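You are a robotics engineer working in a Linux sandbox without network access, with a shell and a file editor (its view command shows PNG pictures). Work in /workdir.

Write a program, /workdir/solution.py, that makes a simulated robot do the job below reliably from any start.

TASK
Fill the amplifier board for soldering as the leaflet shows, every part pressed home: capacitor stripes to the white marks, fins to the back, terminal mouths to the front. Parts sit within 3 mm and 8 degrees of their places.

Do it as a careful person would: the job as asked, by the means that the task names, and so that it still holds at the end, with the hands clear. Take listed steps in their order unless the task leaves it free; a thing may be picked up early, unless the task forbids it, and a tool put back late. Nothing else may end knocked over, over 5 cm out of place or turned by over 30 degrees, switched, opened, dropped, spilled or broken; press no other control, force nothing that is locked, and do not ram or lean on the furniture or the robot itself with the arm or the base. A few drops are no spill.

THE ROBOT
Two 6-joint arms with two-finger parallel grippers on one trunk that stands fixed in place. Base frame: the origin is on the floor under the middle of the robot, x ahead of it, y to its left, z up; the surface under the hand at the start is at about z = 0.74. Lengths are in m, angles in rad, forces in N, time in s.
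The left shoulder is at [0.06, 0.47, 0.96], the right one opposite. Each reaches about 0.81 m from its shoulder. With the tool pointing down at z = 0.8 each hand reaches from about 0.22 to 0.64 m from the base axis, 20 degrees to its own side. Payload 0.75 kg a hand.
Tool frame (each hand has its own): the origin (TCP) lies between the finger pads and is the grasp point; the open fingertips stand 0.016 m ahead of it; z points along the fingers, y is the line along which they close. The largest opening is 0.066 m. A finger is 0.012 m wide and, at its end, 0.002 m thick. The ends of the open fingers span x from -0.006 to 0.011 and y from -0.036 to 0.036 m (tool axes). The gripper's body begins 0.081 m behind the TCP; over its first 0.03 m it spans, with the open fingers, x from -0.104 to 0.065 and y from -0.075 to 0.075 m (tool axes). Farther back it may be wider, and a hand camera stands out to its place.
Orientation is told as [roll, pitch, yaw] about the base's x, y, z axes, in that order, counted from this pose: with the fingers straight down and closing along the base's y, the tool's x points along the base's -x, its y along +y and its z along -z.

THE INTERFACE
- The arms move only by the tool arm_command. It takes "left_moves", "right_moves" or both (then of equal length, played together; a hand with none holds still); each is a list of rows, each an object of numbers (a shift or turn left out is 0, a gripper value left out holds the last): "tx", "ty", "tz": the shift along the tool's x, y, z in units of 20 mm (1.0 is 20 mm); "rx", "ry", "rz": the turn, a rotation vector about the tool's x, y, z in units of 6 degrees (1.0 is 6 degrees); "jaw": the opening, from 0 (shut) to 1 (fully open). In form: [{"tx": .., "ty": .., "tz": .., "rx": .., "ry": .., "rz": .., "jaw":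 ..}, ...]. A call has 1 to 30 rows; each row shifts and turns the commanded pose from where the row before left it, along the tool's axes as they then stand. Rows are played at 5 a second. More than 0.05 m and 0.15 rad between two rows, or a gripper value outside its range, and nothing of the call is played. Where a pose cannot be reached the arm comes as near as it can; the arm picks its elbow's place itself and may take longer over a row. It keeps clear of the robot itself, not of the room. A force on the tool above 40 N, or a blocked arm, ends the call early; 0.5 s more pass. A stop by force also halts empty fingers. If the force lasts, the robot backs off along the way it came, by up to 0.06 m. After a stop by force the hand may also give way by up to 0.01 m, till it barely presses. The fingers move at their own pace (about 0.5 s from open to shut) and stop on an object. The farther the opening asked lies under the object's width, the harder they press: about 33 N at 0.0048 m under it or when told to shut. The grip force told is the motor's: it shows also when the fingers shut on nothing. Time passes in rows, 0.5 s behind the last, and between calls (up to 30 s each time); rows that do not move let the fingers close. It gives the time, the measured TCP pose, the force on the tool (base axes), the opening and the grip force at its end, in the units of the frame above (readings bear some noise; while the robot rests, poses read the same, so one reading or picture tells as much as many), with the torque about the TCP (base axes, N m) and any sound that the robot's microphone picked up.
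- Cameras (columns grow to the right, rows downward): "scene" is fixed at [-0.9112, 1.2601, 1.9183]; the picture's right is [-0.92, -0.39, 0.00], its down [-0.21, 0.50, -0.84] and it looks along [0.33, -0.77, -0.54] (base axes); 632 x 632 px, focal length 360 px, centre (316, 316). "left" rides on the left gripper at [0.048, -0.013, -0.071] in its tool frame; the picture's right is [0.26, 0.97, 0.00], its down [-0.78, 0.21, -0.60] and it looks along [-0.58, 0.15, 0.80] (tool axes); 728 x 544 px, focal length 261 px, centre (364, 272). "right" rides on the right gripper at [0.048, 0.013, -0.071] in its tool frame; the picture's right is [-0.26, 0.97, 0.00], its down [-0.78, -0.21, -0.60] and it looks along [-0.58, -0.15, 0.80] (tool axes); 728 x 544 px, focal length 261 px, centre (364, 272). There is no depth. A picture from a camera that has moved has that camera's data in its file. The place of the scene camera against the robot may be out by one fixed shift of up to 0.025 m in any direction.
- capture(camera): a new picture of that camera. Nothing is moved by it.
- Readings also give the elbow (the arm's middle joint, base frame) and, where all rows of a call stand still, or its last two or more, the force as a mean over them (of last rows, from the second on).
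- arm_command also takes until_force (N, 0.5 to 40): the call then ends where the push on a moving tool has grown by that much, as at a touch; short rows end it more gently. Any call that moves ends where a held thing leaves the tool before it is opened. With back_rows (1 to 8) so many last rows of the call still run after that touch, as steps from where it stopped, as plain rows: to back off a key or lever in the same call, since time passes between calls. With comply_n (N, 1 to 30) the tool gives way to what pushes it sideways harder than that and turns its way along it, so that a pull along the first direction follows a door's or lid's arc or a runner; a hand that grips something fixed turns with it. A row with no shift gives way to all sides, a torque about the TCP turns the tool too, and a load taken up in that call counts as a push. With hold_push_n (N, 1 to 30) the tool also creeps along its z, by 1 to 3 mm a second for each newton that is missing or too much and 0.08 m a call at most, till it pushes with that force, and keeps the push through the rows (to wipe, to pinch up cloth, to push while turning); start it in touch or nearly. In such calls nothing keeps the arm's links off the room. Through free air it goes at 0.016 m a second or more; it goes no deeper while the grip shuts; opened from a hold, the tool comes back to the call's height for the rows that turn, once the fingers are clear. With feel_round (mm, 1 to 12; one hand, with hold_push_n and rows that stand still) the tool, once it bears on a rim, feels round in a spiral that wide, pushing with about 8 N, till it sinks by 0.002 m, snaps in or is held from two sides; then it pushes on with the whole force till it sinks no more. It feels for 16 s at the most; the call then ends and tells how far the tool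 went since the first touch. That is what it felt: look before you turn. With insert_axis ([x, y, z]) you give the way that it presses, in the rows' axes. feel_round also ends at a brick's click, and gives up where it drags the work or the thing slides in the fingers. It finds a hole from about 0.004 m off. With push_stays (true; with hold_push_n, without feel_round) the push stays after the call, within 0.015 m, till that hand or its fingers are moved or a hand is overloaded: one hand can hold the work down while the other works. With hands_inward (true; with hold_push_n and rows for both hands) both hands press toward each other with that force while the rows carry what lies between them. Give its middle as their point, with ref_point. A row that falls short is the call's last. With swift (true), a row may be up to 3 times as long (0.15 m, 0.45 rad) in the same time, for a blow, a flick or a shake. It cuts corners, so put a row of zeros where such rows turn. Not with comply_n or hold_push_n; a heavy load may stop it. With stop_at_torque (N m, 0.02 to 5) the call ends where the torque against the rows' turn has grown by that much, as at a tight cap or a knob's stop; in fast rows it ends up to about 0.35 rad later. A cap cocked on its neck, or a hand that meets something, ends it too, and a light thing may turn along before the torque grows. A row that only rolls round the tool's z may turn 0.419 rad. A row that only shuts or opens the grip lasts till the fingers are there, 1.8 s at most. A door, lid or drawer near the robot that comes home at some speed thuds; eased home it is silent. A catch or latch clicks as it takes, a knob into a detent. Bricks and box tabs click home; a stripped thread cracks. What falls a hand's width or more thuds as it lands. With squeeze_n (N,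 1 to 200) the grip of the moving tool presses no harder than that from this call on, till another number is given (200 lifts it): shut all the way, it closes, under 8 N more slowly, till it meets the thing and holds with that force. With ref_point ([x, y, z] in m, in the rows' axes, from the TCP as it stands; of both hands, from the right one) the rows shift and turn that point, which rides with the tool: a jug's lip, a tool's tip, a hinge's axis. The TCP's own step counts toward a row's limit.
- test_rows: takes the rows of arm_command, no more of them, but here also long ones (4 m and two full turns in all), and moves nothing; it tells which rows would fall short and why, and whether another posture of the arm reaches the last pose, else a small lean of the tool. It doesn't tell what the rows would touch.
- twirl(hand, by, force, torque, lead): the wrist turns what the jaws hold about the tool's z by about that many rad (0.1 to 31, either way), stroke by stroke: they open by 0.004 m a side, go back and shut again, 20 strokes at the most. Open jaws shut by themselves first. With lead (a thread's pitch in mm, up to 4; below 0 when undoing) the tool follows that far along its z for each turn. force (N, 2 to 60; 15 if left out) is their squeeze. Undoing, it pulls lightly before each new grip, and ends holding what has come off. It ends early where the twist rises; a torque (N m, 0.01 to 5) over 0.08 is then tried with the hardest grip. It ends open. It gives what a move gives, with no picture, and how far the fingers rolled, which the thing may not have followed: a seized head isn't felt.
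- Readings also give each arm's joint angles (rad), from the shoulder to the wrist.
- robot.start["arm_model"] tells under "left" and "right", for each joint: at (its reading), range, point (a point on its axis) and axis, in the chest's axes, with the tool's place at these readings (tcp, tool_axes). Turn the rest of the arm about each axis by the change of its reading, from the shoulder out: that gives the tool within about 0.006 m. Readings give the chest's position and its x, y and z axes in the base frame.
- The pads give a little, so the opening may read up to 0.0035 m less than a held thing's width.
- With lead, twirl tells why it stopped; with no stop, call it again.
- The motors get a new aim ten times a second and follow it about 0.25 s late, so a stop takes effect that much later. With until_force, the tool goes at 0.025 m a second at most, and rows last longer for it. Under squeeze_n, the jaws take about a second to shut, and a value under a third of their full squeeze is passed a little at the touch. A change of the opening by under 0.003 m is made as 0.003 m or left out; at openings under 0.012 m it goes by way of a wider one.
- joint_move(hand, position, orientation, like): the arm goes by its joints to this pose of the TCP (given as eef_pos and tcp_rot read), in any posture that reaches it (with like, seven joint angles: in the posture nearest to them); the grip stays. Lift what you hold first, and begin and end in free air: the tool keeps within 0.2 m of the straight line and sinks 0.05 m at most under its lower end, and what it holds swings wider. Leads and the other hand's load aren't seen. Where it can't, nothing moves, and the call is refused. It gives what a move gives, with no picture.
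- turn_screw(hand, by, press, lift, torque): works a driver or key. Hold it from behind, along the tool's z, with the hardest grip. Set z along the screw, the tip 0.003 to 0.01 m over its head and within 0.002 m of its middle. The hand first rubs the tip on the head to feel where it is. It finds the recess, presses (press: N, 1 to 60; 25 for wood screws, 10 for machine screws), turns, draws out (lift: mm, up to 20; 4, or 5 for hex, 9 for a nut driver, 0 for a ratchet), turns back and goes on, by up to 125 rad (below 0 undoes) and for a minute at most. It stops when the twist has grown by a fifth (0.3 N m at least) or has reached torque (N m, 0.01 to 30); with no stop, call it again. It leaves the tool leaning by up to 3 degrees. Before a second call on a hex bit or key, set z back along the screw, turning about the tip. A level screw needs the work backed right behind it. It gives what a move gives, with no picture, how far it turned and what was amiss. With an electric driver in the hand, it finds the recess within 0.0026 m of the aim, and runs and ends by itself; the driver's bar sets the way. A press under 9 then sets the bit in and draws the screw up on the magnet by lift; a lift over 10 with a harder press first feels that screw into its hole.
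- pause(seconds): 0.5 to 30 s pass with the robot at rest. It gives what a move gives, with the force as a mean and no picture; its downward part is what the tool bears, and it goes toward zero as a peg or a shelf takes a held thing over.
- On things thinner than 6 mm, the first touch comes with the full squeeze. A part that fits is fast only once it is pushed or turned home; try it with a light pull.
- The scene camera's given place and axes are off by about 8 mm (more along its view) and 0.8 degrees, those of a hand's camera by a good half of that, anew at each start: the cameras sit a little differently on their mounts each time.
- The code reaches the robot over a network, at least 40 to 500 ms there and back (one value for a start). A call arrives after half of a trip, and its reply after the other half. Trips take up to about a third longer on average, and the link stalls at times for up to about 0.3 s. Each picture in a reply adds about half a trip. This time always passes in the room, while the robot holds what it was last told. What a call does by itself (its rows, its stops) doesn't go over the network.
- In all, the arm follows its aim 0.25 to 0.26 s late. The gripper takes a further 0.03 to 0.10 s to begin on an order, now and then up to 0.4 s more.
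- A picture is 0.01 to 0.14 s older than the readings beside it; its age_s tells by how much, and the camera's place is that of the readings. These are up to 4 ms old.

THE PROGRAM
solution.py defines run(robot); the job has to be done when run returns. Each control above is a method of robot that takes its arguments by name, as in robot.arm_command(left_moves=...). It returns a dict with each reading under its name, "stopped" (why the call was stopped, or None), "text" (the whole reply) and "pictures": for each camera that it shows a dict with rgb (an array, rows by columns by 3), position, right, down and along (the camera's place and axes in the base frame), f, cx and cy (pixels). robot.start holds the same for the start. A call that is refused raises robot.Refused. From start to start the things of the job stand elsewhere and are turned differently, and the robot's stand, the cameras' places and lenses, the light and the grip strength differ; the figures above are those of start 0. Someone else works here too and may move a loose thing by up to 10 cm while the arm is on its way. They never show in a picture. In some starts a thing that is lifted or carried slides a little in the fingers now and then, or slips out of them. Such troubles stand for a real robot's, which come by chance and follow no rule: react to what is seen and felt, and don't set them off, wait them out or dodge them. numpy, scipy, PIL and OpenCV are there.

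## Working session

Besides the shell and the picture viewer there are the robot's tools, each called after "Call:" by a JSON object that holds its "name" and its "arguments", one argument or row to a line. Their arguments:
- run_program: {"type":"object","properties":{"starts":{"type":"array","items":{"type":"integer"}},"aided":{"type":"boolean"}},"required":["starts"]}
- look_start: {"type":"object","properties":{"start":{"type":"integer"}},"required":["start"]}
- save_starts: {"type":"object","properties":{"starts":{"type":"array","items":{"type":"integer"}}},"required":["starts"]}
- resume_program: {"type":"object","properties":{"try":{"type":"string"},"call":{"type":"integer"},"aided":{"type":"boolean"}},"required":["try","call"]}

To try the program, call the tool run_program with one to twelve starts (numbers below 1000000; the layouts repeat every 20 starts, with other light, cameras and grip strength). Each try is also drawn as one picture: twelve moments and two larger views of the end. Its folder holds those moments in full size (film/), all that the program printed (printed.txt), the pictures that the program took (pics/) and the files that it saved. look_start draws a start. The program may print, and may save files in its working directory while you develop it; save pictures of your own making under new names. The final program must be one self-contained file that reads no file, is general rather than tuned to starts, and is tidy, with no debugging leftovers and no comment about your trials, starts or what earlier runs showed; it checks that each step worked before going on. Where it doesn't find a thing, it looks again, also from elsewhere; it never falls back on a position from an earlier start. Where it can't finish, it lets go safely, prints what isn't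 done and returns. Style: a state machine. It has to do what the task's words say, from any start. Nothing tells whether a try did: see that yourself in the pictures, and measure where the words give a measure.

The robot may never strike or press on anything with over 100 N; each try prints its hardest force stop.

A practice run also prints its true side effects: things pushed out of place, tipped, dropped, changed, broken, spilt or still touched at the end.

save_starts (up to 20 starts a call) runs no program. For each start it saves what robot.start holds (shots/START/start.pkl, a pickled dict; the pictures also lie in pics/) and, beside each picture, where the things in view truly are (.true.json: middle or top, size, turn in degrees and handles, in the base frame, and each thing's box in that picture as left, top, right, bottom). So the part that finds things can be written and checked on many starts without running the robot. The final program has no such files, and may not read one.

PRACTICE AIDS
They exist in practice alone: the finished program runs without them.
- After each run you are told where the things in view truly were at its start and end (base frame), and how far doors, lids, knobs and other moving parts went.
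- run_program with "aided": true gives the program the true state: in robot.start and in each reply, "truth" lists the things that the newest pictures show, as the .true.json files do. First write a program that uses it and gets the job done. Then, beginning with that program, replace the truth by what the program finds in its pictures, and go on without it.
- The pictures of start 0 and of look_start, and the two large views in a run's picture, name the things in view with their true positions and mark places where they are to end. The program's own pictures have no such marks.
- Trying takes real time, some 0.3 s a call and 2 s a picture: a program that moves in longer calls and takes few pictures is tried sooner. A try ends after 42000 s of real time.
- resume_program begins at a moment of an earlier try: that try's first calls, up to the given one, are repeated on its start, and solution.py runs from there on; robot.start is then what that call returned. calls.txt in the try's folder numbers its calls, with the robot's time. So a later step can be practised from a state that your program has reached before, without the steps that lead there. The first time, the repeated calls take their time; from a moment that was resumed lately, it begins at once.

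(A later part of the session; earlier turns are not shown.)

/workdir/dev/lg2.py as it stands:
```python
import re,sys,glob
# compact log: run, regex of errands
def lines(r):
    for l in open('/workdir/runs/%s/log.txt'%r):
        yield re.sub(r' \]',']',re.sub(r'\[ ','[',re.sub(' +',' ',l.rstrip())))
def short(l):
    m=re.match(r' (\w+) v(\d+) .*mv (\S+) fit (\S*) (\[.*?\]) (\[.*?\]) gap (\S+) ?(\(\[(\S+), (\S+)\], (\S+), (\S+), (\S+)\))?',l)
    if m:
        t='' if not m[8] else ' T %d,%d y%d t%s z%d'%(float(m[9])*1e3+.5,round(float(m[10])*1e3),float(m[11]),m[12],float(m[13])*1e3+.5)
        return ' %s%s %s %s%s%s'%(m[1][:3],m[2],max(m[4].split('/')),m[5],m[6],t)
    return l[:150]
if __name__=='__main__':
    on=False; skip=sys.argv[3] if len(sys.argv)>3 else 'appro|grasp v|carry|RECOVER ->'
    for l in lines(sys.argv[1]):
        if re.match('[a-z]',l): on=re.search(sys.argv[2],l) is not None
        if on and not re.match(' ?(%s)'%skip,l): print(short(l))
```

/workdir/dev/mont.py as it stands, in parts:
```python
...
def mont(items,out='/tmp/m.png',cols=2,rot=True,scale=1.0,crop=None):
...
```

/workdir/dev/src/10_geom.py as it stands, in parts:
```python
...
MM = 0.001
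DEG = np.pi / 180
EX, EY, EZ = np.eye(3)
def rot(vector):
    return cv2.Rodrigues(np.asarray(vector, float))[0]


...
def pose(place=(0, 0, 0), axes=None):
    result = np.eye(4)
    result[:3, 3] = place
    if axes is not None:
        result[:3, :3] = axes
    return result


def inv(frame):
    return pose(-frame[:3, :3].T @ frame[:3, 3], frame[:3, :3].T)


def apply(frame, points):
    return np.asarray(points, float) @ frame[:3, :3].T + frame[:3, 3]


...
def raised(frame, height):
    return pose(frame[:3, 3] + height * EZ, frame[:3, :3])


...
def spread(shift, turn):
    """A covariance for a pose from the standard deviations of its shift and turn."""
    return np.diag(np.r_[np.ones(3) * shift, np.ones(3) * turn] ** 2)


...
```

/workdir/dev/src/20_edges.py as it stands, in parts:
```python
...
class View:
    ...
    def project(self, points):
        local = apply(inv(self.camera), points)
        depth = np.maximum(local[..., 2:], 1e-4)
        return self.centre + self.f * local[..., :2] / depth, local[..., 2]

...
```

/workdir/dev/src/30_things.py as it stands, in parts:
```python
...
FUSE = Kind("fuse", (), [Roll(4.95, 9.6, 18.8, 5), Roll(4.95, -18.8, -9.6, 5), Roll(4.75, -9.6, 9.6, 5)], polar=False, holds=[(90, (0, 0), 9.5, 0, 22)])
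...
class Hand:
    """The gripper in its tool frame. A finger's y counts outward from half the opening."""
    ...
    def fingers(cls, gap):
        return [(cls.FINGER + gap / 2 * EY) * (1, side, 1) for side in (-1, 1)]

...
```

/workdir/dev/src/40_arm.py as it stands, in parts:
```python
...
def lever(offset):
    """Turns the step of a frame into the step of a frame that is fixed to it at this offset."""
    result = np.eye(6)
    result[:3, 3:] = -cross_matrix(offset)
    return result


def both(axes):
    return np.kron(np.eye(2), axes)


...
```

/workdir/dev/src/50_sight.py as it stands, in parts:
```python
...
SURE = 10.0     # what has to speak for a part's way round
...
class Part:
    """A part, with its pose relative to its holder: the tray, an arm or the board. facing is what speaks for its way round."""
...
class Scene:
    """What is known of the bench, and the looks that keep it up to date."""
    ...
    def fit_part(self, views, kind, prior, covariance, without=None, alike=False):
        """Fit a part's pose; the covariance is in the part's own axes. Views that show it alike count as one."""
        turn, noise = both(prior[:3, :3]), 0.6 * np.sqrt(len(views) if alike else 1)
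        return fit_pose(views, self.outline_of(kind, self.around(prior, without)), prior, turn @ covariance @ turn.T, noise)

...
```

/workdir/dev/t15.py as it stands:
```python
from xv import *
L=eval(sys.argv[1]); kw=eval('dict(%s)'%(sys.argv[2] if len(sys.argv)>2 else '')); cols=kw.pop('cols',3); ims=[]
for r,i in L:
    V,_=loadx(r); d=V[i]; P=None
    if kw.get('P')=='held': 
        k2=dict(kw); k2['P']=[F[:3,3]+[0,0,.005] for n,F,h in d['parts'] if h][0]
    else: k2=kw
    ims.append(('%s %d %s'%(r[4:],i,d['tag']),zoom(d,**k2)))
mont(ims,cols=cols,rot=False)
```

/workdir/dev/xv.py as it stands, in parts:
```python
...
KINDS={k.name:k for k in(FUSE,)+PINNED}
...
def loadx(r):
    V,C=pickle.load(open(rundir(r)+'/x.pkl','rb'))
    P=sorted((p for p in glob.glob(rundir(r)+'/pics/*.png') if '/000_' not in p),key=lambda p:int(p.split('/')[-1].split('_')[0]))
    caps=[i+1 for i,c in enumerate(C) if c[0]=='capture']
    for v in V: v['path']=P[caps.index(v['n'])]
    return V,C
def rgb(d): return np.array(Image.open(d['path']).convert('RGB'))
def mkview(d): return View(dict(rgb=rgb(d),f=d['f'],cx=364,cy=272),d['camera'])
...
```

```bash
cd /workdir/dev; python3 lg2.py 025_start6 'fuse' 'RECOVER ->|inse |land' | cut -c1-135 | head -70
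```

```text
stock 20 59 226 tran75,-210 big 76,210 big 76,350f tran75,280 rela76,-280f medi0,210 medi75,-350 term0,-280f slim-75,-350 term-75,-210 
fuse [-43. 113.2] [-105.7 45.4] left hd -90 ln 9 h 5 -> board call 59 t 228
 app26 0.69 [-0.1 -0.2 -0.1][-0.3 -0. -0.1] T 459,45 y-90 t11 z758
 gra27 0.59 [-0.2 0. -0.1][-0. 0.2 -0.3] T 455,51 y-90 t10 z781
 car28 0.63 [0.1 0.1 -0.1][0. -0. -0.1] T 532,116 y-90 t11 z836
 ins29 0.60 [0. 0. -0.][-0. -0. -0.1] T 528,113 y-90 t12 z804
 slide tilt 6.1 -0.8,0.0,4.9(4) -0.8,-0.0,3.3(4) -0.8,-0.0,3.2(5) -0.8,0.1,3.3(3) -0.7,0.1,3.3(5)
 pre30 0.64 [-0.8 -0.1 -1.][-0.1 -7.6 0.3] T 530,113 y-90 t13 z795
 ins31 0.63 [-0.3 0. 0.4][0. -0.1 -0.1] T 527,115 y-90 t12 z805
 slide tilt 7.4 -0.7,0.5,6.4(4) -0.6,0.7,6.3(3) -0.4,0.7,6.0(3) 0.1,0.8,5.1(1) 0.9,0.6,4.6(4)
 pre32 0.59 [-0.3 -0. -0.3][-0.1 -7. -0.4] T 528,116 y-90 t14 z795
 ins33 0.60 [-0.2 0. 0.2][0.1 -0.4 0.4] T 528,117 y-90 t13 z806
 slide tilt 7.2 0.3,-0.0,6.9(4) 0.7,0.1,6.7(2) 0.9,0.1,6.5(3) 1.5,0.2,5.6(4) 1.5,0.2,5.6(4)
 pre34 0.66 [-0.6 -0.1 0.1][-0.1 -7.3 0.1] T 526,118 y-90 t14 z795
 ins35 0.61 [-0.2 0.1 0.2][0.1 -0. 0.1] T 527,122 y-90 t13 z811
 slide tilt 7.9 -0.0,0.2,6.9(2) 0.3,0.2,6.6(1) 0.5,0.4,6.6(0) 1.3,0.3,6.3(1) 1.3,0.4,6.3(3)
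 pre36 0.61 [-0.6 0. -0.1][0. -6.5 -0.3] T 525,121 y-90 t13 z796
 ins37 0.62 [0.1 -0. 0.][-0. -1.8 0.3] T 524,122 y-90 t14 z809
 slide tilt 8.1 0.2,0.2,6.7(2) 1.7,0.4,6.6(0) 1.8,0.4,6.6(1)
 pre38 0.56 [-0.7 0. -0.1][-0. -6.5 -0.4] T 523,123 y-90 t14 z795
 ins39 0.58 [-0.1 -0. 0.2][0. -2.6 1.1] T 523,125 y-91 t16 z808
 ins40 0.57 [-0. 0. 0.1][0. -0. -0.] T 522,124 y-90 t15 z817
 slide tilt 8.5 -0.5,-0.2,6.7(3) -0.5,-0.1,6.6(2) 0.5,-0.2,6.1(2) 1.2,0.2,6.1(3)
 pre41 0.58 [-0.3 0. -0.5][0. -7.8 -0.2] T 522,127 y-90 t15 z795
 TROUBLE INSERT the fuse doesn't go in call 203
 car42 0.59 [-0.4 -0.1 0.5][-0.1 -0.5 0.1] T 458,42 y-91 t13 z797
 set43 0.59 [0. -0. -0.1][-0.1 -0. 0.2] T 462,47 y-90 t13 z772
 sink [1. -0.9 0.3]
 rel44 0.71 [1. -1.2 -0.1][-0.2 0.1 -0.1] T 461,44 y-90 t11 z758
fuse [-43. 113.2] [-104. 43.8] left hd -90 ln 6 h 5 -> board call 222 t 968
 app45 0.70 [0. -0.1 -0.1][-0.2 0. 0.2] T 461,44 y-90 t11 z758
 gra46 0.60 [0.3 0. -0.5][0. 0.4 -0.3] T 459,45 y-90 t10 z794
 car47 0.64 [0. 0. -0.][0. -0. -0.1] T 522,129 y-89 t10 z832
 ins48 0.62 [-0. -0. 0.][0. -0. 0.] T 522,126 y-90 t13 z810
 slide tilt 6.1 -0.2,-0.4,6.3(3) -0.4,-0.2,5.3(4) -0.3,-0.2,5.3(4) -0.1,-0.1,5.0(5) 0.9,-0.0,4.5(2)
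 pre49 0.62 [0.4 -0.1 0.4][-0. -4. 0.6] T 521,129 y-89 t12 z795
 ins50 0.56 [-0.9 0.1 1.1][0.1 0.5 -0.7] T 515,128 y-89 t11 z798
 slide tilt 6.0 -0.6,0.2,8.8(5) -0.5,0.3,8.9(5) -0.5,0.3,8.9(4) 0.4,0.2,8.8(4) 1.1,0.5,8.8(6)
 pre51 0.33 [0. 0. 0.][0.3 -0. 1.] T 519,133 y-91 t8 z805
 ins52 0.69 [-1.6 0.1 -8.7][0. -0.5 -0.5] T 515,130 y-88 t8 z821
 ins53 0.67 [0.1 -0. -0.2][-0. 0.1 0.] T 512,127 y-89 t8 z821
 slide tilt 6.5 -0.8,-0.9,10.4(6) -0.8,-0.9,10.5(4) -0.4,-0.8,10.5(4) 0.5,-0.7,10.4(7) 0.5,-0.7,10.5(7)
 pre54 0.64 [-0.3 -0.1 -0.4][-0.2 -6.5 -0.5] T 515,129 y-88 t8 z805
 ins55 0.63 [-0.1 0. 0.2][0. 0. 0.1] T 513,129 y-89 t8 z811
 slide tilt 7.0 0.2,-0.1,10.8(9) 0.1,0.0,11.0(3) 0.5,-0.0,10.9(6) 0.6,-0.0,11.0(5) 0.9,-0.0,11.1(7)
 pre56 0.63 [-0.5 -0.1 -0.][-0.2 -7.1 -0.4] T 515,129 y-88 t8 z804
 ins57 0.65 [-0.1 0. 0.1][0.1 -0. 0.] T 516,128 y-89 t8 z812
 slide tilt 7.3 -0.6,-0.6,10.7(8) -0.6,-0.9,10.7(7) -0.5,-0.9,10.8(5) -0.4,-0.9,10.9(4) 0.5,-1.3,11.0(5)
 pre58 0.62 [-0.6 -0. -0.][-0.1 -7.5 -0.5] T 515,130 y-88 t8 z805
 ins59 0.69 [-0.1 0. 0.1][0. -0.1 0.] T 515,128 y-89 t8 z812
 slide tilt 7.9 0.0,-0.7,11.0(8) 0.0,-0.7,11.0(7) 0.1,-0.7,11.1(7) 0.1,-0.7,11.1(5) 0.4,-0.8,11.2(6)
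 pre60 0.62 [-0.5 0. -0.1][-0.2 -8.2 -1.] T 514,130 y-87 t9 z805
 TROUBLE INSERT the fuse doesn't go in call 353
 LAY_DOWN -> CHOOSE 359 home 0
fuse [-43. 113.2] [-105.7 -45.1] right hd 90 ln 24 h 6 -> [-105. 45.] call 359 t 1610
 app61 0.60 [-0. 0.5 -0.1][-0.1 -0. 0.3] T 459,-44 y-90 t11 z758
 gra62 0.58 [-0. -0. -0.8][0.2 0.7 0.3] T 457,-49 y-90 t11 z792
 car63 0.61 [0.1 0.2 0.1][-0.3 -1.7 -0.5] T 460,44 y-90 t11 z794
 set64 0.61 [0.1 -0. 0.][0.1 0.4 0.1] T 462,43 y-90 t11 z772
 sink [0.7 0.9 0.8]
 rel65 0.64 [0.6 1.3 0.][0.1 0.1 0.1] T 460,47 y-90 t11 z758
fuse [-43. 113.2] [-104.4 46.3] left hd -90 ln 6 h 5 -> board call 386 t 1669
 app66 0.70 [0. -0.2 0.1][-0.2 0. 0.1] T 460,47 y-90 t11 z758
 gra67 0.64 [-1. 0. -0.3][0. 0. 0.2] T 458,48 y-90 t11 z788
 car68 0.67 [-0. 0.1 -0.][-0. -0.1 -0.2] T 516,132 y-88 t12 z836
 ins69 0.61 [0. 0. -0.][-0. -0.1 -0.] T 514,129 y-88 t13 z808
 slide tilt 6.2 0.2,-0.2,6.5(2) 0.3,-0.1,6.2(1) 1.0,-0.0,5.1(6) 1.2,0.2,5.1(1) 1.2,0.2,5.1(3)
 pre70 0.65 [0.1 -0.2 0.2][-0. -3.9 0.1] T 514,131 y-89 t11 z795
 ins71 0.57 [-0.7 0.2 0.9][0.1 1.1 0.5] T 510,131 y-88 t11 z795
 slide tilt 6.7 0.2,-1.4,5.4(2) 0.2,-1.3,4.2(6) 0.2,-1.3,4.2(5) 0.2,-1.3,4.0(6) 0.2,-1.2,3.8(5)
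```

```bash
cd /workdir/dev; python3 lg2.py 024_start0 'resistor' 'RECOVER ->' | grep -n -B12 -A14 'ins128' | cut -c1-150; for r in 021_start2 022_start9; do grep -B4 -A3 "left the tool" ../runs/$r/log.txt | cut -c1-170; done
```

```text
29- ins122 0.56 [-0. -0. 0.][-0.1 0. -0.] T 571,-63 y-90 t2 z806
30- land [-0.2 -0.7 7.7] calls 14 1.2/1.8/0.7
31- inse 5:-0.0,-0.1,6.3(10) 10:-0.0,0.1,6.2(17)
32- pre123 0.64 [-1.8 0. -0.8][0.1 -3.1 0.3] T 572,-59 y-89 t10 z791
33- ins124 0.57 [1. 0.3 -1.1][-0.7 8.4 -0.3] T 571,-62 y-89 t6 z801
34- land [0.3 0.3 8.2] calls 15 3.2/1.6/0.4
35- inse 5:-0.1,0.5,8.1(13) 10:-0.3,0.5,8.0(18)
36- pre125 0.54 [0.9 -0.3 -1.][0.7 6.8 0.4] T 570,-60 y-90 t15 z791
37- ins126 0.46 [-0.1 0.1 0.1][0. -0.2 -0.1] T 572,-60 y-89 t21 z800
38- land [0.4 -0.2 7.9] calls 52 0.9/0.8/1.2/1.1/1.5/1.8/1.5/1.5/1.6/1.8/0.4
39- inse 5:0.3,0.1,7.7(9) 10:0.1,0.4,7.5(18)
40- pre127 0.48 [2.4 0. -0.][1.3 6.6 0.8] T 572,-60 y-89 t20 z790
41: ins128 0.49 [-0.1 0.1 0.2][-0.9 -0.1 -0.2] T 572,-56 y-87 t26 z806
42- land [-0. 0.3 4.9] calls 2 0.3
43- inse 5:0.5,1.1,4.8(11) 10:0.1,1.0,4.6(15)
44- pre129 0.53 [-0.1 -0.1 -0.][0.3 0.2 -0.1] T 570,-59 y-88 t27 z790
45- ins130 0.43 [0. 0. 0.][0. 0. 0.] T 572,-60 y-88 t27 z807
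46- TROUBLE INSERT the resistor isn't seen between the fingers call 798
47- car131 0.46 [-1.3 0.1 1.7][-1.2 -0.1 0.1] T 568,-205 y-88 t27 z801
48- set132 0.47 [1.4 0.2 -2.6][0.4 5.6 0.] T 564,-204 y-88 t26 z776
49- land [0.1 0. 4.7] calls 4 0.1
50- sink [3.1 2.8 4.5]
51- set133 0.61 [-1.4 -0.4 1.9][-0.7 0.5 -0.6] T 567,-203 y-88 t33 z779
52- set134 0.52 [-0.1 -0.1 0.1][0.7 0.1 0.3] T 563,-203 y-89 t33 z787
53- land [0.5 -0.5 5.] calls 5 0.7
54- sink [2.6 1.2 3.8]
55- set135 0.56 [-0.8 0.2 1.1][-1.1 -0. -0.5] T 565,-204 y-88 t33 z778
   appro v123 0.62/0.78 mv 0.8 fit 0.60/0.29 [-0.1  0.1  0.1] [ 0.3 -0.3  1.2] gap 31.9 ([0.57, 0.353], -91.0, 0, 0.758)
  TROUBLE GRASP the fingers don't hold the transistor as planned call 718
transistor [ 41. -20.] [ -0.3 353.4] left hd -41 ln 45 h 29 -> board call 720 t 1816
   appro v124 0.60/0.78 mv 0.3 fit 0.61/0.27 [ 0.  -1.7  0.2] [-0.1  0.1  7. ] gap 33.5 ([0.57, 0.352], -84.0, 0, 0.758)
     ! 733 ['stopped in row 4 (left hand): the held thing left the tool; the commanded pose is now the measured one']
  TROUBLE GRASP the arm was stopped call 733
transistor [ 41. -20.] [  75.6 -210. ] right hd 41 ln 39 h 13 -> board call 735 t 1843
   appro v125 0.61/0.78 mv 0.7 fit 0.54/0.24 [-0.1  0.1 -0.1] [-0.1  0.8 -2.1] gap 33.5 ([0.646, -0.21], -90.0, 0, 0.758)
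     inse 5:0.6,0.0,4.0(8) 10:1.1,-0.5,1.1(14) 14:0.8,-0.4,-1.1(19)S
   relea v245 0.68/0.74 mv 0.4 fit 0.60/0.52 [-0.  -0.   0.6] [ 1.7  0.5 -1. ] gap 25.5 ([0.529, 0.019], -90.0, 2, 0.785)
transistor [ 41. -20.] [ 75.8 280. ] left hd -0 ln 3 h 9 -> [-156.2   40. ] call 1164 t 3337
   appro v246 0.00/0.70 mv 0.2 fit 0.47/0.20 [ 0.2 -0.2  0.2] [ 0.3  1.1 -0. ] gap 31.5 ([0.646, 0.28], -90.0, 0, 0.758)
     ! 1173 ['stopped in row 1 (left hand): the held thing left the tool; the commanded pose is now the measured one']
  TROUBLE GRASP the arm was stopped call 1173
   RECOVER -> CHOOSE 1176 home 13
transistor [ 41. -20.] [ 76.  279.8] left hd -0 ln 6 h 13 -> [-156.2   40. ] call 1176 t 3386
```

```bash
cd /workdir/dev; python3 lg2.py 024_start0 'resistor' 'RECOVER ->' | sed -n 16,29p | cut -c1-150; python3 t15.py "[('024_start0',i) for i in (120,122,123,124,126,130)]" "half=50,s=4,P='held'"
```

```text
 rel113 0.72 [0.5 0.4 0.][-0.4 -1.3 -1.2] T 571,32 y-90 t0 z785
resistor [0. -34.] [-74.9 -279.9] right hd -0 ln 42 h 13 -> board call 625 t 1843
 app114 0.65 [0.2 0.1 0.3][-0. -0.9 -0.4] T 490,-280 y-90 t0 z758
 gra115 0.75 [-0.4 -0.3 0.5][0.5 -0. 0.] T 491,-277 y-91 t1 z803
 car116 0.65 [0. 0.1 -0.][-0.3 0.2 -0.3] T 565,-30 y-90 t2 z820
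 ins117 0.60 [-0.2 -0. 0.1][-0.2 -0.2 -0.2] T 565,-30 y-90 t2 z796
 land [0.7 0. 6.4] calls 30 1.0/1.1/0.9/1.0/1.2/0.7
 inse 5:0.7,0.1,5.7(8) 10:0.3,-1.3,-0.8(13)S
 rel118 0.78 [0.2 -0.3 0.2][0.6 -1.9 0.1] T 570,-30 y-90 t1 z785
resistor [0. -65.] [0.2 -349.9] right hd -0 ln 30 h 17 -> board call 677 t 1991
 app119 0.64 [0.4 -0. 0.2][-0.1 -0.9 0.1] T 565,-350 y-90 t0 z758
 gra120 0.64 [0.2 -0.3 0.][0.6 -0.7 0.6] T 563,-348 y-90 t1 z797
 car121 0.59 [0. 0.1 -0.1][-0.5 -0.3 -0.3] T 567,-61 y-90 t2 z827
 ins122 0.56 [-0. -0. 0.][-0.1 0. -0.] T 571,-63 y-90 t2 z806
```

View /tmp/m.png

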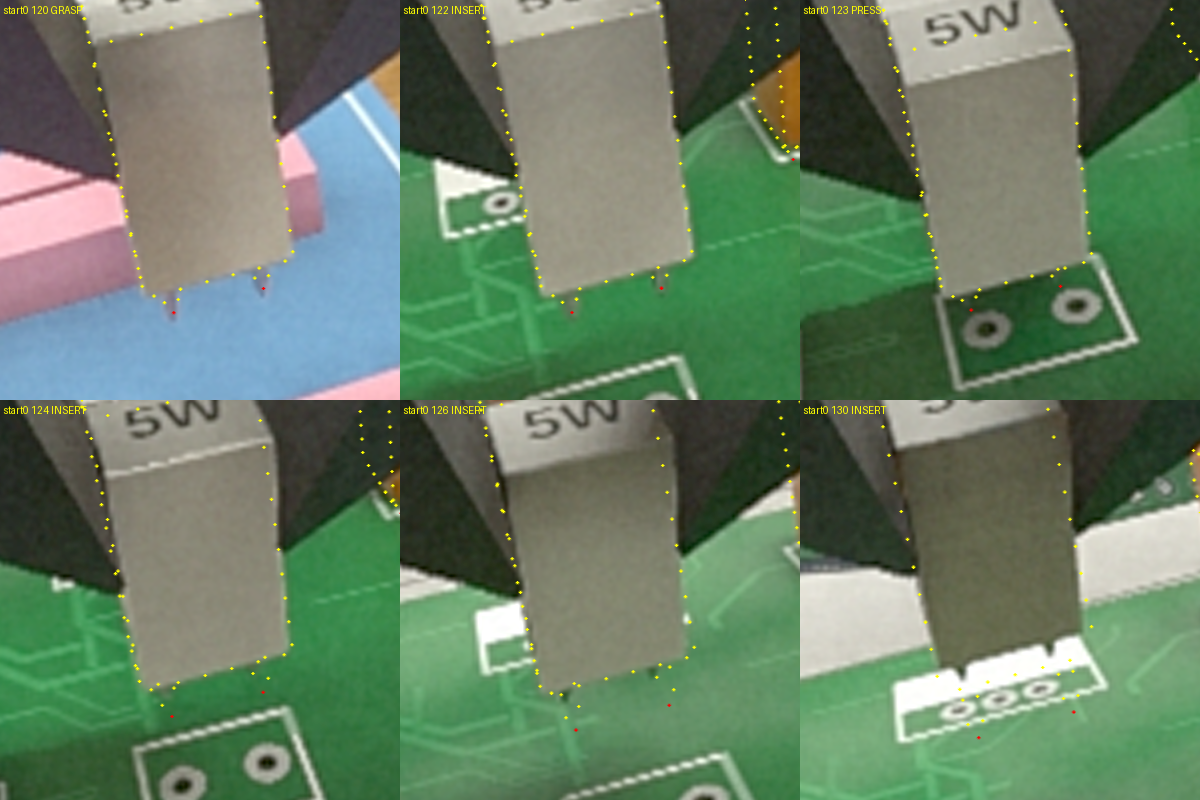

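```bash
cd /workdir/dev; cat src/20_edges.py; cat core.py | head -20
```

```text
# ---------------------------------------------------------------- fitting shapes to pictures

STEP, LINE, ANY = 0, 1, 2      # an edge that is brighter inside, a thin bright line, any change of colour


class View:
    """A picture with the pose of its camera and a mask of the pixels that may be used."""

    def __init__(self, picture, camera):
        self.rgb = picture["rgb"].astype(np.float32)
        self.f = picture["f"]
        self.centre = np.array([picture["cx"], picture["cy"]]) - 0.5
        self.camera = camera
        self.free = np.ones(self.rgb.shape[:2], bool)
        self.fits = []

    def project(self, points):
        local = apply(inv(self.camera), points)
        depth = np.maximum(local[..., 2:], 1e-4)
        return self.centre + self.f * local[..., :2] / depth, local[..., 2]

    def usable(self, points, margin=3):
        pixels, depth = self.project(points)
        height, width = self.free.shape
        inside = (depth > 0.01) & (pixels > margin).all(-1) & (pixels < (width - 1 - margin, height - 1 - margin)).all(-1)
        index = np.rint(pixels * inside[..., None]).astype(int)
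        return inside & self.free[index[..., 1], index[..., 0]]

    def colours(self, pixels):
        grid = pixels.astype(np.float32).reshape(len(pixels), -1, 2)
        return cv2.remap(self.rgb, grid, None, cv2.INTER_LINEAR, borderMode=cv2.BORDER_REPLICATE).reshape(pixels.shape[:-1] + (3,))


def edge_points(points, along, inward, kind, mix=(1, 1, 1)):
    """Rows of: point, direction, inner side, colour mix that shows the edge, kind."""
    rows = np.empty((len(points), 13))
    rows[:, 0:3], rows[:, 3:6], rows[:, 6:9], rows[:, 9:12], rows[:, 12] = points, along, inward, unit(np.array(mix, float)), kind
    return rows


def segment(start, end, inward, kind, mix=(1, 1, 1), pitch=1.5 * MM):
    start, end = np.array(start, float), np.array(end, float)
    count = max(1, int(round(np.linalg.norm(end - start) / pitch)) - 1)
    share = (np.arange(count) + 1) / (count + 1)
    return edge_points(start + share[:, None] * (end - start), unit(end - start), inward, kind, mix)


def arc(centre, radius, kind, mix=(1, 1, 1), span=(0, 2 * np.pi), pitch=1.5 * MM):
    count = max(4, int(radius * (span[1] - span[0]) / pitch))
    angle = span[0] + (np.arange(count) + 0.5) / count * (span[1] - span[0])
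    outward = np.c_[np.cos(angle), np.sin(angle), np.zeros(count)]
    return edge_points(centre + radius * outward, np.cross(EZ, outward), -outward, kind, mix)


def rectangle(centre, size, kind, mix=(1, 1, 1), pitch=1.5 * MM):
    a, b = EX * size[0] / 2, EY * size[1] / 2
    return np.vstack([segment(centre + p - q, centre + p + q, -unit(p), kind, mix, pitch)
                      for p, q in ((a, b), (-a, b), (b, a), (-b, a))])


def carried(frame, edges):
    result = edges.copy()
    result[:, 0:3] = apply(frame, edges[:, 0:3])
    result[:, 3:6] = edges[:, 3:6] @ frame[:3, :3].T
    result[:, 6:9] = edges[:, 6:9] @ frame[:3, :3].T
    return result


class Box:
    """An upright box between two corners."""

    def __init__(self, low, high):
        self.low, self.high = np.minimum(low, high) * MM, np.maximum(low, high) * MM
        self.height = self.high[2]

    def distance(self, points):
        beyond = np.maximum(self.low - points, points - self.high)
        return np.linalg.norm(np.maximum(beyond, 0), axis=1) + np.minimum(beyond.max(1), 0)

    def hides(self, eye, points, grow):
        ray = points - eye
        ray = np.where(np.abs(ray) < 1e-9, 1e-9, ray)
        a, b = (self.low - grow - eye) / ray, (self.high + grow - eye) / ray
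        near, far = np.minimum(a, b).max(1), np.maximum(a, b).min(1)
        return (near < far) & (near < 1) & (far > 0)

    def edges(self, eye, kind=ANY, mix=(1, 1, 1), creases=True, pitch=1.5 * MM):
        rows, corner = [np.empty((0, 13))], (self.low, self.high)
        for along in range(3):
            i, j = (along + 1) % 3, (along + 2) % 3
            for si, sj in ((0, 0), (0, 1), (1, 0), (1, 1)):
                start = self.low.copy()
                start[i], start[j] = corner[si][i], corner[sj][j]
                end = start.copy()
                end[along] = self.high[along]
                facing = int((eye[i] > start[i]) == si) + int((eye[j] > start[j]) == sj)
                inward = np.eye(3)[i] * (1 - 2 * si) + np.eye(3)[j] * (1 - 2 * sj)
                if facing == 1:
                    rows.append(segment(start, end, inward, kind, mix, pitch))
                elif facing == 2 and creases:
                    rows.append(segment(start, end, np.eye(3)[i] * (1 - 2 * si) - np.eye(3)[j] * (1 - 2 * sj), ANY, pitch=pitch))
        return np.vstack(rows)


class Rod:
    """An upright cylinder."""

    def __init__(self, radius, bottom, top, x=0.0, y=0.0):
        self.radius, self.bottom, self.top, self.axis = radius * MM, bottom * MM, top * MM, np.array([x, y, 0.0]) * MM
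        self.height = self.top

    def distance(self, points):
        beyond = np.c_[np.hypot(*(points - self.axis)[:, :2].T) - self.radius, np.maximum(self.bottom - points[:, 2], points[:, 2] - self.top)]
        return np.linalg.norm(np.maximum(beyond, 0), axis=1) + np.minimum(beyond.max(1), 0)

    def hides(self, eye, points, grow):
        ray, start = points - eye, eye - self.axis
        a, b = (ray[:, :2] ** 2).sum(1) + 1e-12, ray[:, :2] @ start[:2]
        root = b * b - a * (start[:2] @ start[:2] - max(self.radius + grow, 0) ** 2)
        half = np.sqrt(np.maximum(root, 0))
        rise = np.where(np.abs(ray[:, 2]) < 1e-9, 1e-9, ray[:, 2])
        p, q = (self.bottom - grow - eye[2]) / rise, (self.top + grow - eye[2]) / rise
        near, far = np.maximum((-b - half) / a, np.minimum(p, q)), np.minimum((half - b) / a, np.maximum(p, q))
        return (root > 0) & (near < far) & (near < 1) & (far > 0)

    def edges(self, eye, kind=ANY, mix=(1, 1, 1), creases=True, pitch=1.5 * MM):
        toward = eye - self.axis
        facing = np.arctan2(toward[1], toward[0])
        half = np.arccos(min(1.0, self.radius / np.linalg.norm(toward[:2])))
        near, far = (facing - half, facing + half), (facing + half, facing - half + 2 * np.pi)
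        rows = []
        for side in near:
            outward = np.array([np.cos(side), np.sin(side), 0])
            foot = self.axis + self.radius * outward
            rows.append(segment(foot + self.bottom * EZ, foot + self.top * EZ, -outward, kind, mix, pitch))
        for height, up in ((self.top, 1), (self.bottom, -1)):
            centre = self.axis + height * EZ
            if (eye[2] - height) * up > 0:
                rows.append(arc(centre, self.radius, kind, mix, far, pitch))
                if creases:
                    rows.append(arc(centre, self.radius, ANY, span=near, pitch=pitch))
            else:
                rim = arc(centre, self.radius, kind, mix, near, pitch)
                rim[:, 6:9] = -up * EZ
                rows.append(rim)
        return np.vstack(rows)


class Roll:
    """A cylinder that lies along y at some height."""

    def __init__(self, radius, start, end, height):
        self.rod, self.frame = Rod(radius, start, end), pose(height * MM * EZ, rot(-EX * np.pi / 2))
        self.back, self.height = inv(self.frame), (height + radius) * MM

    def distance(self, points):
        return self.rod.distance(apply(self.back, points))

    def hides(self, eye, points, grow):
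        return self.rod.hides(apply(self.back, eye), apply(self.back, points), grow)

    def edges(self, eye, **style):
        return carried(self.frame, self.rod.edges(apply(self.back, eye), **style))


def unhidden(eye, points, bodies, grow):
    """Which points the eye sees past the bodies, which are pairs of a pose and a list of solids."""
    seen = np.ones(len(points), bool)
    for frame, solids in bodies:
        back = inv(frame)
        local_eye, local = apply(back, eye), apply(back, points)
        for solid in solids:
            seen &= ~solid.hides(local_eye, local, grow)
    return seen


class Profiles:
    """How strongly the picture shows each edge point's kind of edge, along the normal through that point."""
    FINE = 0.5      # pixels from one sample to the next

    def __init__(self, view, edges, pivot, reach, thin=2.5):
        pixels, depth = view.project(edges[:, 0:3])
        tangent = unit(view.project(edges[:, 0:3] + 1e-4 * edges[:, 3:6])[0] - pixels)
        normal = np.c_[-tangent[:, 1], tangent[:, 0]]
        inner = view.project(edges[:, 0:3] + 1e-4 * edges[:, 6:9])[0] - pixels
        normal *= np.where((inner * normal).sum(1) < 0, -1, 1)[:, None]
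        cell = np.c_[np.floor(pixels / thin), np.abs(normal[:, 0]) > 0.7]
        self.index = keep = np.sort(np.unique(cell, axis=0, return_index=True)[1])
        edges, pixels, depth, tangent, normal = edges[keep], pixels[keep], depth[keep], tangent[keep], normal[keep]
        self.edges, self.pixels, self.normal = edges, pixels, normal

        slope = np.c_[normal, -(normal * (pixels - view.centre)).sum(1) / view.f] * (view.f / depth)[:, None]
        slope = slope @ view.camera[:3, :3].T
        self.jacobian = np.c_[slope, np.cross(edges[:, 0:3] - pivot, slope)]

        self.half = int(reach / self.FINE)
        offsets = np.arange(-self.half - 8, self.half + 9) * self.FINE
        line = pixels[:, None] + offsets[None, :, None] * normal[:, None]
        colour = sum(view.colours(line + side * tangent[:, None]) for side in (-1, 0, 1)) / 3
        gain = 130 / (40 + ndimage.maximum_filter1d(ndimage.uniform_filter1d(colour.max(2), 5, axis=1), 13, axis=1))
        mixed = (colour * edges[:, None, 9:12]).sum(2)
        step = 2 * ndimage.gaussian_filter1d(mixed, 1.6, axis=1, order=1)
        ridge = -5 * ndimage.gaussian_filter1d(mixed, 1.8, axis=1, order=2)
        change = 2 * np.linalg.norm(ndimage.gaussian_filter1d(colour, 1.6, axis=1, order=1), axis=2)
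        kind = edges[:, 12:13]
        self.raw = np.where(kind == STEP, step, np.where(kind == LINE, ridge, change))[:, 8:-8]
        level = np.maximum(self.raw, 0) * np.minimum(gain[:, 8:-8], 1.5)
        self.strength = level ** 2 / (level ** 2 + 6.0 ** 2)
        middle = self.raw[:, 1:-1]
        self.peak = np.pad((middle > self.raw[:, :-2]) & (middle >= self.raw[:, 2:]), ((0, 0), (1, 1)))
        self.peak &= self.raw > 0.45 * ndimage.maximum_filter1d(self.raw, 9, axis=1)

    def score(self, steps, blur):
        """For each step of the shape, how well its edges then lie on edges of the picture."""
        peaks = self.strength * self.peak
        field = np.minimum(ndimage.gaussian_filter1d(peaks, blur / self.FINE, axis=1, mode="constant") * 2.5 * blur / self.FINE, 1)
        field = np.pad(field - field.mean(1, keepdims=True), ((0, 0), (1, 1))).astype(np.float32)
        index = np.rint((self.jacobian / self.FINE).astype(np.float32) @ steps.T.astype(np.float32)).astype(np.int32)
        return np.take_along_axis(field, np.clip(index + self.half + 1, 0, 2 * self.half + 2), axis=1).sum(0)

    def match(self, step, width):
        """The offset of the edge that each point belongs to, and its weight."""
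        expected = self.jacobian @ step
        offsets = np.arange(-self.half, self.half + 1) * self.FINE
        merit = self.strength * self.peak / (1 + ((offsets - expected[:, None]) / width) ** 2) ** 2
        best = np.clip(merit.argmax(1), 1, 2 * self.half - 1)
        rows = np.arange(len(best))
        a, b, c = (self.raw[rows, best + k] for k in (-1, 0, 1))
        found = offsets[best] + self.FINE * np.clip(0.5 * (a - c) / np.minimum(a - 2 * b + c, -1e-6), -0.5, 0.5)
        return found, self.strength[rows, best] * self.peak[rows, best] / (1 + ((found - expected) / width) ** 2) ** 2


class Fit:
    """A pose fitted to pictures, its covariance, the number of edge points in view, and the share of them that agree."""
    CHANCE = 0.3

    def __init__(self, frame, covariance, count=0, agreement=0.0):
        self.frame, self.covariance, self.count, self.agreement = frame, covariance, count, agreement
        self.evidence = count * (agreement - self.CHANCE)


def fit_pose(views, outline, prior, covariance, noise=0.6, start=None):
    """Fit a shape's pose. outline(view, frame) gives the edge points that the view would show of it."""
    random = np.random.default_rng(0)
    information = np.linalg.inv(covariance)
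    frame = prior if start is None else start
    for stage, reach in enumerate((None, 7, 4, 3)):
        sets = [(view, outline(view, frame)) for view in views]
        sets = [(view, edges) for view, edges in sets if len(edges) > 3]
        if not sets:
            return Fit(prior, covariance)
        step, scatter = np.zeros(6), np.linalg.cholesky(covariance)
        if stage == 0:
            reach = max(np.percentile(np.linalg.norm(Profiles(view, edges[::5], frame[:3, 3], 1).jacobian @ scatter, axis=1), 70)
                        for view, edges in sets) * 3
            reach = float(np.clip(reach, 5, 45))
        profiles = [Profiles(view, edges, frame[:3, 3], reach, 2.5 if stage else 4.0) for view, edges in sets]
        offset = difference(frame, prior)
        if stage == 0:
            step = search(profiles, scatter, information, offset, reach, random)
        for width in ((2.5, 1.5, 1.0, 1.0), (1.5, 1.0, 0.8), (1.0, 0.7, 0.7), (0.7, 0.7))[stage]:
            normal, pull, weights = information.copy(), -information @ offset, []
            for each in profiles:
                found, weight = each.match(step, width)
                normal += each.jacobian.T @ (each.jacobian * weight[:, None]) / noise ** 2
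                pull += each.jacobian.T @ (found * weight) / noise ** 2
                weights.append(weight)
            step = np.linalg.solve(normal, pull)
        frame = nudged(frame, step)
        weights = np.concatenate(weights)
        result = Fit(frame, np.linalg.inv(normal), len(weights), weights.mean())
    return result


def search(profiles, scatter, information, offset, reach, random):
    """The best of many random steps, drawn ever closer around the best ones so far."""
    steps = np.vstack([np.zeros(6), random.standard_normal((1500, 6)) @ scatter.T])
    blur = reach / 7
    while True:
        merit = sum(each.score(steps, max(blur, 1.0)) for each in profiles)
        merit -= np.einsum("ij,jk,ik->i", steps + offset, information, steps + offset) * 0.5
        best = steps[np.argsort(-merit)[:25]]
        if blur < 0.8:
            return best[0]
        blur *= 0.65
        shape = np.linalg.cholesky(0.3 * np.cov(best.T) + scatter @ scatter.T * (0.5 * blur / reach) ** 2)
        steps = np.vstack([best, np.repeat(best, 30, axis=0) + random.standard_normal((750, 6)) @ shape.T])


import glob,os
_d=os.path.dirname(os.path.abspath(__file__))
for _f in sorted(glob.glob(_d+'/src/*.py')): exec(compile(open(_f).read(),_f,'exec'))
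np.set_printoptions(precision=4,suppress=True,linewidth=200)
from mont import *
def pic(d): return list(d['pictures'].values())[0]
def campose(p): return pose(p['position'],Rotation.from_matrix(np.array([p['right'],p['down'],p['along']]).T).as_matrix())
def toolpose(d,h): return pose(d[h+'_eef_pos'],Rotation.from_euler('xyz',d[h+'_tcp_rot']).as_matrix()@np.diag([-1.,1,-1]))
def overlay(view,edges,scale=2,col=(255,255,0),img=None,crop=None):
    im=cv2.resize(view.rgb.astype(np.uint8),None,fx=scale,fy=scale,interpolation=cv2.INTER_CUBIC) if img is None else img
    if len(edges):
        uv,_=view.project(edges[:,:3])
        for u,v in (uv+0.5)*scale-0.5:
            if abs(u)<1e4 and abs(v)<1e4: cv2.circle(im,(int(round(u*4)),int(round(v*4))),3,col,-1,cv2.LINE_AA,2)
    return im
```

```bash
cd /workdir/dev; cat > off.py <<'E'
from xv import *
class Fx:
    def __init__(s,shape,frame): s.shape,s.frame,s.rough,s.lost=shape,frame,frame,False
WORLD=Fx(None,np.eye(4))
def scene_of(d):
    sc=Scene.__new__(Scene); sc.tray,sc.board=Fx(Tray,d['tray']),Fx(Board,d['board']); sc.parts=[]; sc.held=None
    for n,F,h in d['parts']:
        p=Part(KINDS[n],WORLD,F,SURE); sc.parts.append(p)
        if h: sc.held=p
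    return sc
def view_of(d):
    v=mkview(d); mask=np.zeros(v.free.shape,np.uint8)
    for f in Hand.fingers(d['gap']): cv2.fillConvexPoly(mask,cv2.convexHull(np.clip(v.project(apply(d['tool'],f))[0],-3000,3000).astype(np.int32)),1)
    v.free=cv2.dilate(mask,np.ones((7,7),np.uint8))==0
    return v
def truth_of(d,kind,P):
    k=kind.name.split()[-1]; T=[t for t in d['truth'] or [] if k in t['name'] and (k!='capacitor' or kind.name in t['name'])]
    return min(T,key=lambda t:np.linalg.norm(t['centre']-P)) if T else None
def tilt(F): return np.degrees(np.arccos(np.clip(F[2,2],-1,1)))
E
cat > ms1.py <<'E'
from off import *
for r in sorted(x.split('/')[-1] for p in ('023','024') for x in glob.glob('/workdir/runs/'+p+'*')):
    V,_=loadx(r)
    for i,d in enumerate(V):
        if d['tag']!='PRESS' or V[i-1]['tag'] not in('INSERT',): continue
        sc=scene_of(d); p=sc.held; q=scene_of(V[i-1]).held
        if not p or p.kind is FUSE or not q: continue
        rel=inv(V[i-1]['tool'])@q.where; prior=d['tool']@rel; v=view_of(d); t=truth_of(d,p.kind,prior[:3,3])
        h=(inv(d['board'])@prior)[2,3]; prior=raised(prior,max(1*MM-h,0)); rel=inv(d['tool'])@prior
        def cov(slide,pivot):
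            slope=both(rel[:3,:3].T)@lever(rel[:3,3]-Hand.PAD); return slope@spread((slide,0.4*MM,slide),(1.5*DEG,pivot,1.5*DEG))@slope.T
        out=[]
        for a in (0,-8,8,-16,16):
            st=d['tool']@pose(Hand.PAD,rot(a*DEG*EY))@pose(-Hand.PAD)@rel
            f=sc.fit_part([v],p.kind,st,cov(2*MM,4*DEG),p); out.append((round(f.evidence),round(tilt(f.frame)),round(f.agreement*100),a))
        b=max(out)
        print(r[1:3],r[9:],i,p.kind.name[:5],'true',t['tilt'],'was %.0f'%tilt(p.where),'a0',out[0][:3],'best',b)
E
python3 ms1.py
```

```text
24 0 95 coil true 8 was 5 a0 (22, 7, 54) best (23, 7, 54, -8)
24 0 123 resis true 10 was 4 a0 (23, 4, 64) best (32, 12, 79, -8)
24 0 125 resis true 15 was 6 a0 (19, 6, 53) best (32, 17, 80, -16)
24 0 127 resis true 20 was 6 a0 (14, 6, 46) best (22, 18, 63, -16)
24 0 129 resis true 27 was 1 a0 (20, 1, 53) best (25, 20, 65, -16)
24 0 207 slim  true 0 was 3 a0 (28, 3, 60) best (30, 7, 62, 8)
24 0 214 slim  true 2 was 3 a0 (19, 3, 54) best (25, 0, 62, 8)
24 1 171 coil true 1 was 2 a0 (31, 2, 64) best (32, 2, 64, 16)
24 1 198 resis true 6 was 0 a0 (19, 0, 61) best (20, 0, 61, -8)
24 10 89 coil true 7 was 5 a0 (25, 5, 56) best (25, 5, 56, 0)
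24 10 97 coil true 6 was 5 a0 (11, 5, 41) best (18, 7, 48, -16)
24 10 135 mediu true 1 was 1 a0 (30, 1, 59) best (42, 2, 64, 8)
24 10 137 mediu true 8 was 4 a0 (38, 4, 66) best (39, 7, 64, 16)
24 12 125 relay true 4 was 2 a0 (47, 2, 66) best (47, 2, 66, 8)
24 12 143 coil true 5 was 4 a0 (32, 4, 57) best (32, 4, 57, 16)
24 12 165 resis true 7 was 5 a0 (27, 5, 70) best (28, 1, 72, -8)
24 12 167 resis true 3 was 2 a0 (24, 2, 65) best (24, 2, 65, 0)
24 15 86 resis true 9 was 1 a0 (17, 1, 66) best (18, 8, 67, -16)
24 15 114 slim  true 3 was 5 a0 (23, 5, 60) best (23, 5, 60, 0)
24 16 99 relay true 2 was 4 a0 (62, 4, 77) best (62, 4, 77, 0)
24 16 111 coil true 10 was 8 a0 (31, 8, 62) best (31, 8, 62, 0)
24 16 119 coil true 9 was 8 a0 (33, 8, 62) best (35, 8, 64, 8)
24 16 127 coil true 2 was 2 a0 (30, 2, 58) best (31, 2, 59, 16)
24 16 129 coil true 1 was 1 a0 (31, 1, 58) best (31, 1, 58, 0)
24 16 131 coil true 0 was 0 a0 (30, 0, 57) best (30, 1, 57, -8)
24 17 82 termi true 1 was 0 a0 (17, 0, 52) best (18, 4, 53, -8)
24 17 112 coil true 5 was 4 a0 (26, 4, 58) best (27, 4, 58, -8)
24 17 185 big c true 1 was 0 a0 (69, 0, 61) best (71, 0, 62, 8)
24 4 57 termi true 3 was 4 a0 (52, 4, 72) best (52, 5, 72, -16)
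24 4 65 termi true 0 was 0 a0 (29, 0, 64) best (30, 2, 64, -8)
24 4 81 relay true 2 was 4 a0 (60, 4, 80) best (60, 4, 80, 0)
24 4 89 recti true 1 was 2 a0 (7, 2, 40) best (11, 4, 44, -8)
24 4 97 coil true 2 was 0 a0 (34, 0, 66) best (35, 0, 66, 16)
24 4 105 coil true 0 was 0 a0 (33, 0, 60) best (34, 1, 60, 16)
24 4 113 resis true 0 was 3 a0 (38, 3, 67) best (38, 3, 67, 8)
24 4 115 resis true 1 was 0 a0 (29, 0, 59) best (29, 1, 58, -8)
24 4 117 resis true 1 was 1 a0 (26, 1, 55) best (29, 1, 59, 8)
24 4 119 resis true 3 was 5 a0 (26, 5, 55) best (26, 5, 56, -8)
24 4 121 resis true 0 was 1 a0 (24, 1, 54) best (25, 0, 55, -8)
24 4 123 resis true 12 was 4 a0 (-6, 5, 23) best (-1, 19, 28, 16)
24 4 131 resis true 0 was 1 a0 (34, 1, 63) best (34, 1, 63, 0)
24 4 158 slim  true 1 was 1 a0 (19, 1, 56) best (20, 1, 57, -8)
24 4 160 slim  true 4 was 3 a0 (17, 3, 52) best (19, 5, 55, 8)
24 4 162 slim  true 6 was 7 a0 (22, 7, 60) best (23, 7, 60, -8)
24 4 164 slim  true 2 was 1 a0 (28, 1, 67) best (29, 2, 67, -8)
24 4 172 mediu true 3 was 3 a0 (30, 3, 58) best (33, 8, 58, 16)
24 4 174 mediu true 1 was 0 a0 (25, 0, 54) best (27, 11, 54, 16)
24 4 176 mediu true 1 was 1 a0 (26, 1, 55) best (29, 9, 58, 8)
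24 4 184 mediu true 1 was 2 a0 (13, 2, 55) best (24, 5, 54, -8)
24 4 197 trans true 1 was 1 a0 (59, 1, 48) best (61, 1, 48, -8)
24 4 199 trans true 21 was 1 a0 (-24, 4, 18) best (-12, 17, 24, 16)
24 4 231 trans true 1 was 2 a0 (42, 2, 43) best (42, 2, 43, 0)
24 4 239 trans true 1 was 2 a0 (58, 2, 56) best (59, 2, 56, -8)
24 4 265 big c true 1 was 2 a0 (58, 2, 67) best (58, 2, 67, 0)
24 4 267 big c true 2 was 0 a0 (54, 0, 65) best (55, 0, 66, 8)
24 4 269 big c true 3 was 1 a0 (54, 1, 67) best (54, 1, 67, 0)
24 4 271 big c true 8 was 7 a0 (55, 7, 64) best (56, 11, 64, 16)
24 5 79 termi true 2 was 4 a0 (49, 4, 68) best (49, 5, 68, -16)
24 5 87 termi true 1 was 1 a0 (27, 1, 63) best (27, 1, 63, 0)
24 5 100 relay true 1 was 3 a0 (57, 3, 77) best (57, 3, 77, 0)
24 5 118 coil true 3 was 2 a0 (37, 2, 65) best (38, 2, 65, -8)
24 5 136 resis true 1 was 1 a0 (32, 1, 76) best (32, 1, 76, 0)
24 5 138 resis true 1 was 0 a0 (32, 0, 74) best (33, 0, 75, -8)
24 5 140 resis true 1 was 1 a0 (34, 1, 77) best (34, 1, 77, 0)
24 5 142 resis true 0 was 1 a0 (34, 1, 73) best (34, 1, 73, 0)
24 5 154 slim  true 1 was 1 a0 (17, 1, 49) best (17, 1, 49, 0)
24 5 161 slim  true 1 was 1 a0 (25, 1, 70) best (25, 1, 70, 0)
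24 5 174 mediu true 2 was 2 a0 (13, 2, 55) best (15, 2, 58, -8)
24 5 176 mediu true 1 was 1 a0 (14, 1, 56) best (17, 3, 59, -8)
24 5 189 trans true 1 was 1 a0 (61, 1, 50) best (64, 2, 52, -16)
24 5 201 trans true 2 was 3 a0 (57, 3, 60) best (57, 3, 60, 0)
24 5 227 big c true 1 was 2 a0 (65, 2, 75) best (65, 2, 75, 8)
24 5 235 big c true 1 was 1 a0 (48, 1, 54) best (48, 1, 54, 0)
24 5 237 big c true 1 was 1 a0 (58, 1, 58) best (58, 1, 58, 8)
24 5 239 big c true 4 was 4 a0 (52, 4, 66) best (54, 4, 68, 8)
24 5 241 big c true 4 was 5 a0 (55, 5, 55) best (56, 5, 56, 8)
24 5 243 big c true 1 was 3 a0 (44, 3, 61) best (46, 3, 61, 16)
24 6 140 coil true 0 was 0 a0 (37, 0, 60) best (37, 0, 60, 8)
```

```bash
cd /workdir/dev; python3 - <<'E'
from xv import *
ims=[]
for r,i in (('024_start1',57),('024_start1',2),('024_start0',178),('024_start15',150),('024_start15',-1),('024_start2',14)):
    V,_=loadx(r); ims.append(('%s %d'%(r,i),rgb(V[i])))
mont(ims,cols=2,rot=True,scale=0.95)
E
```

```text
(no output)
```

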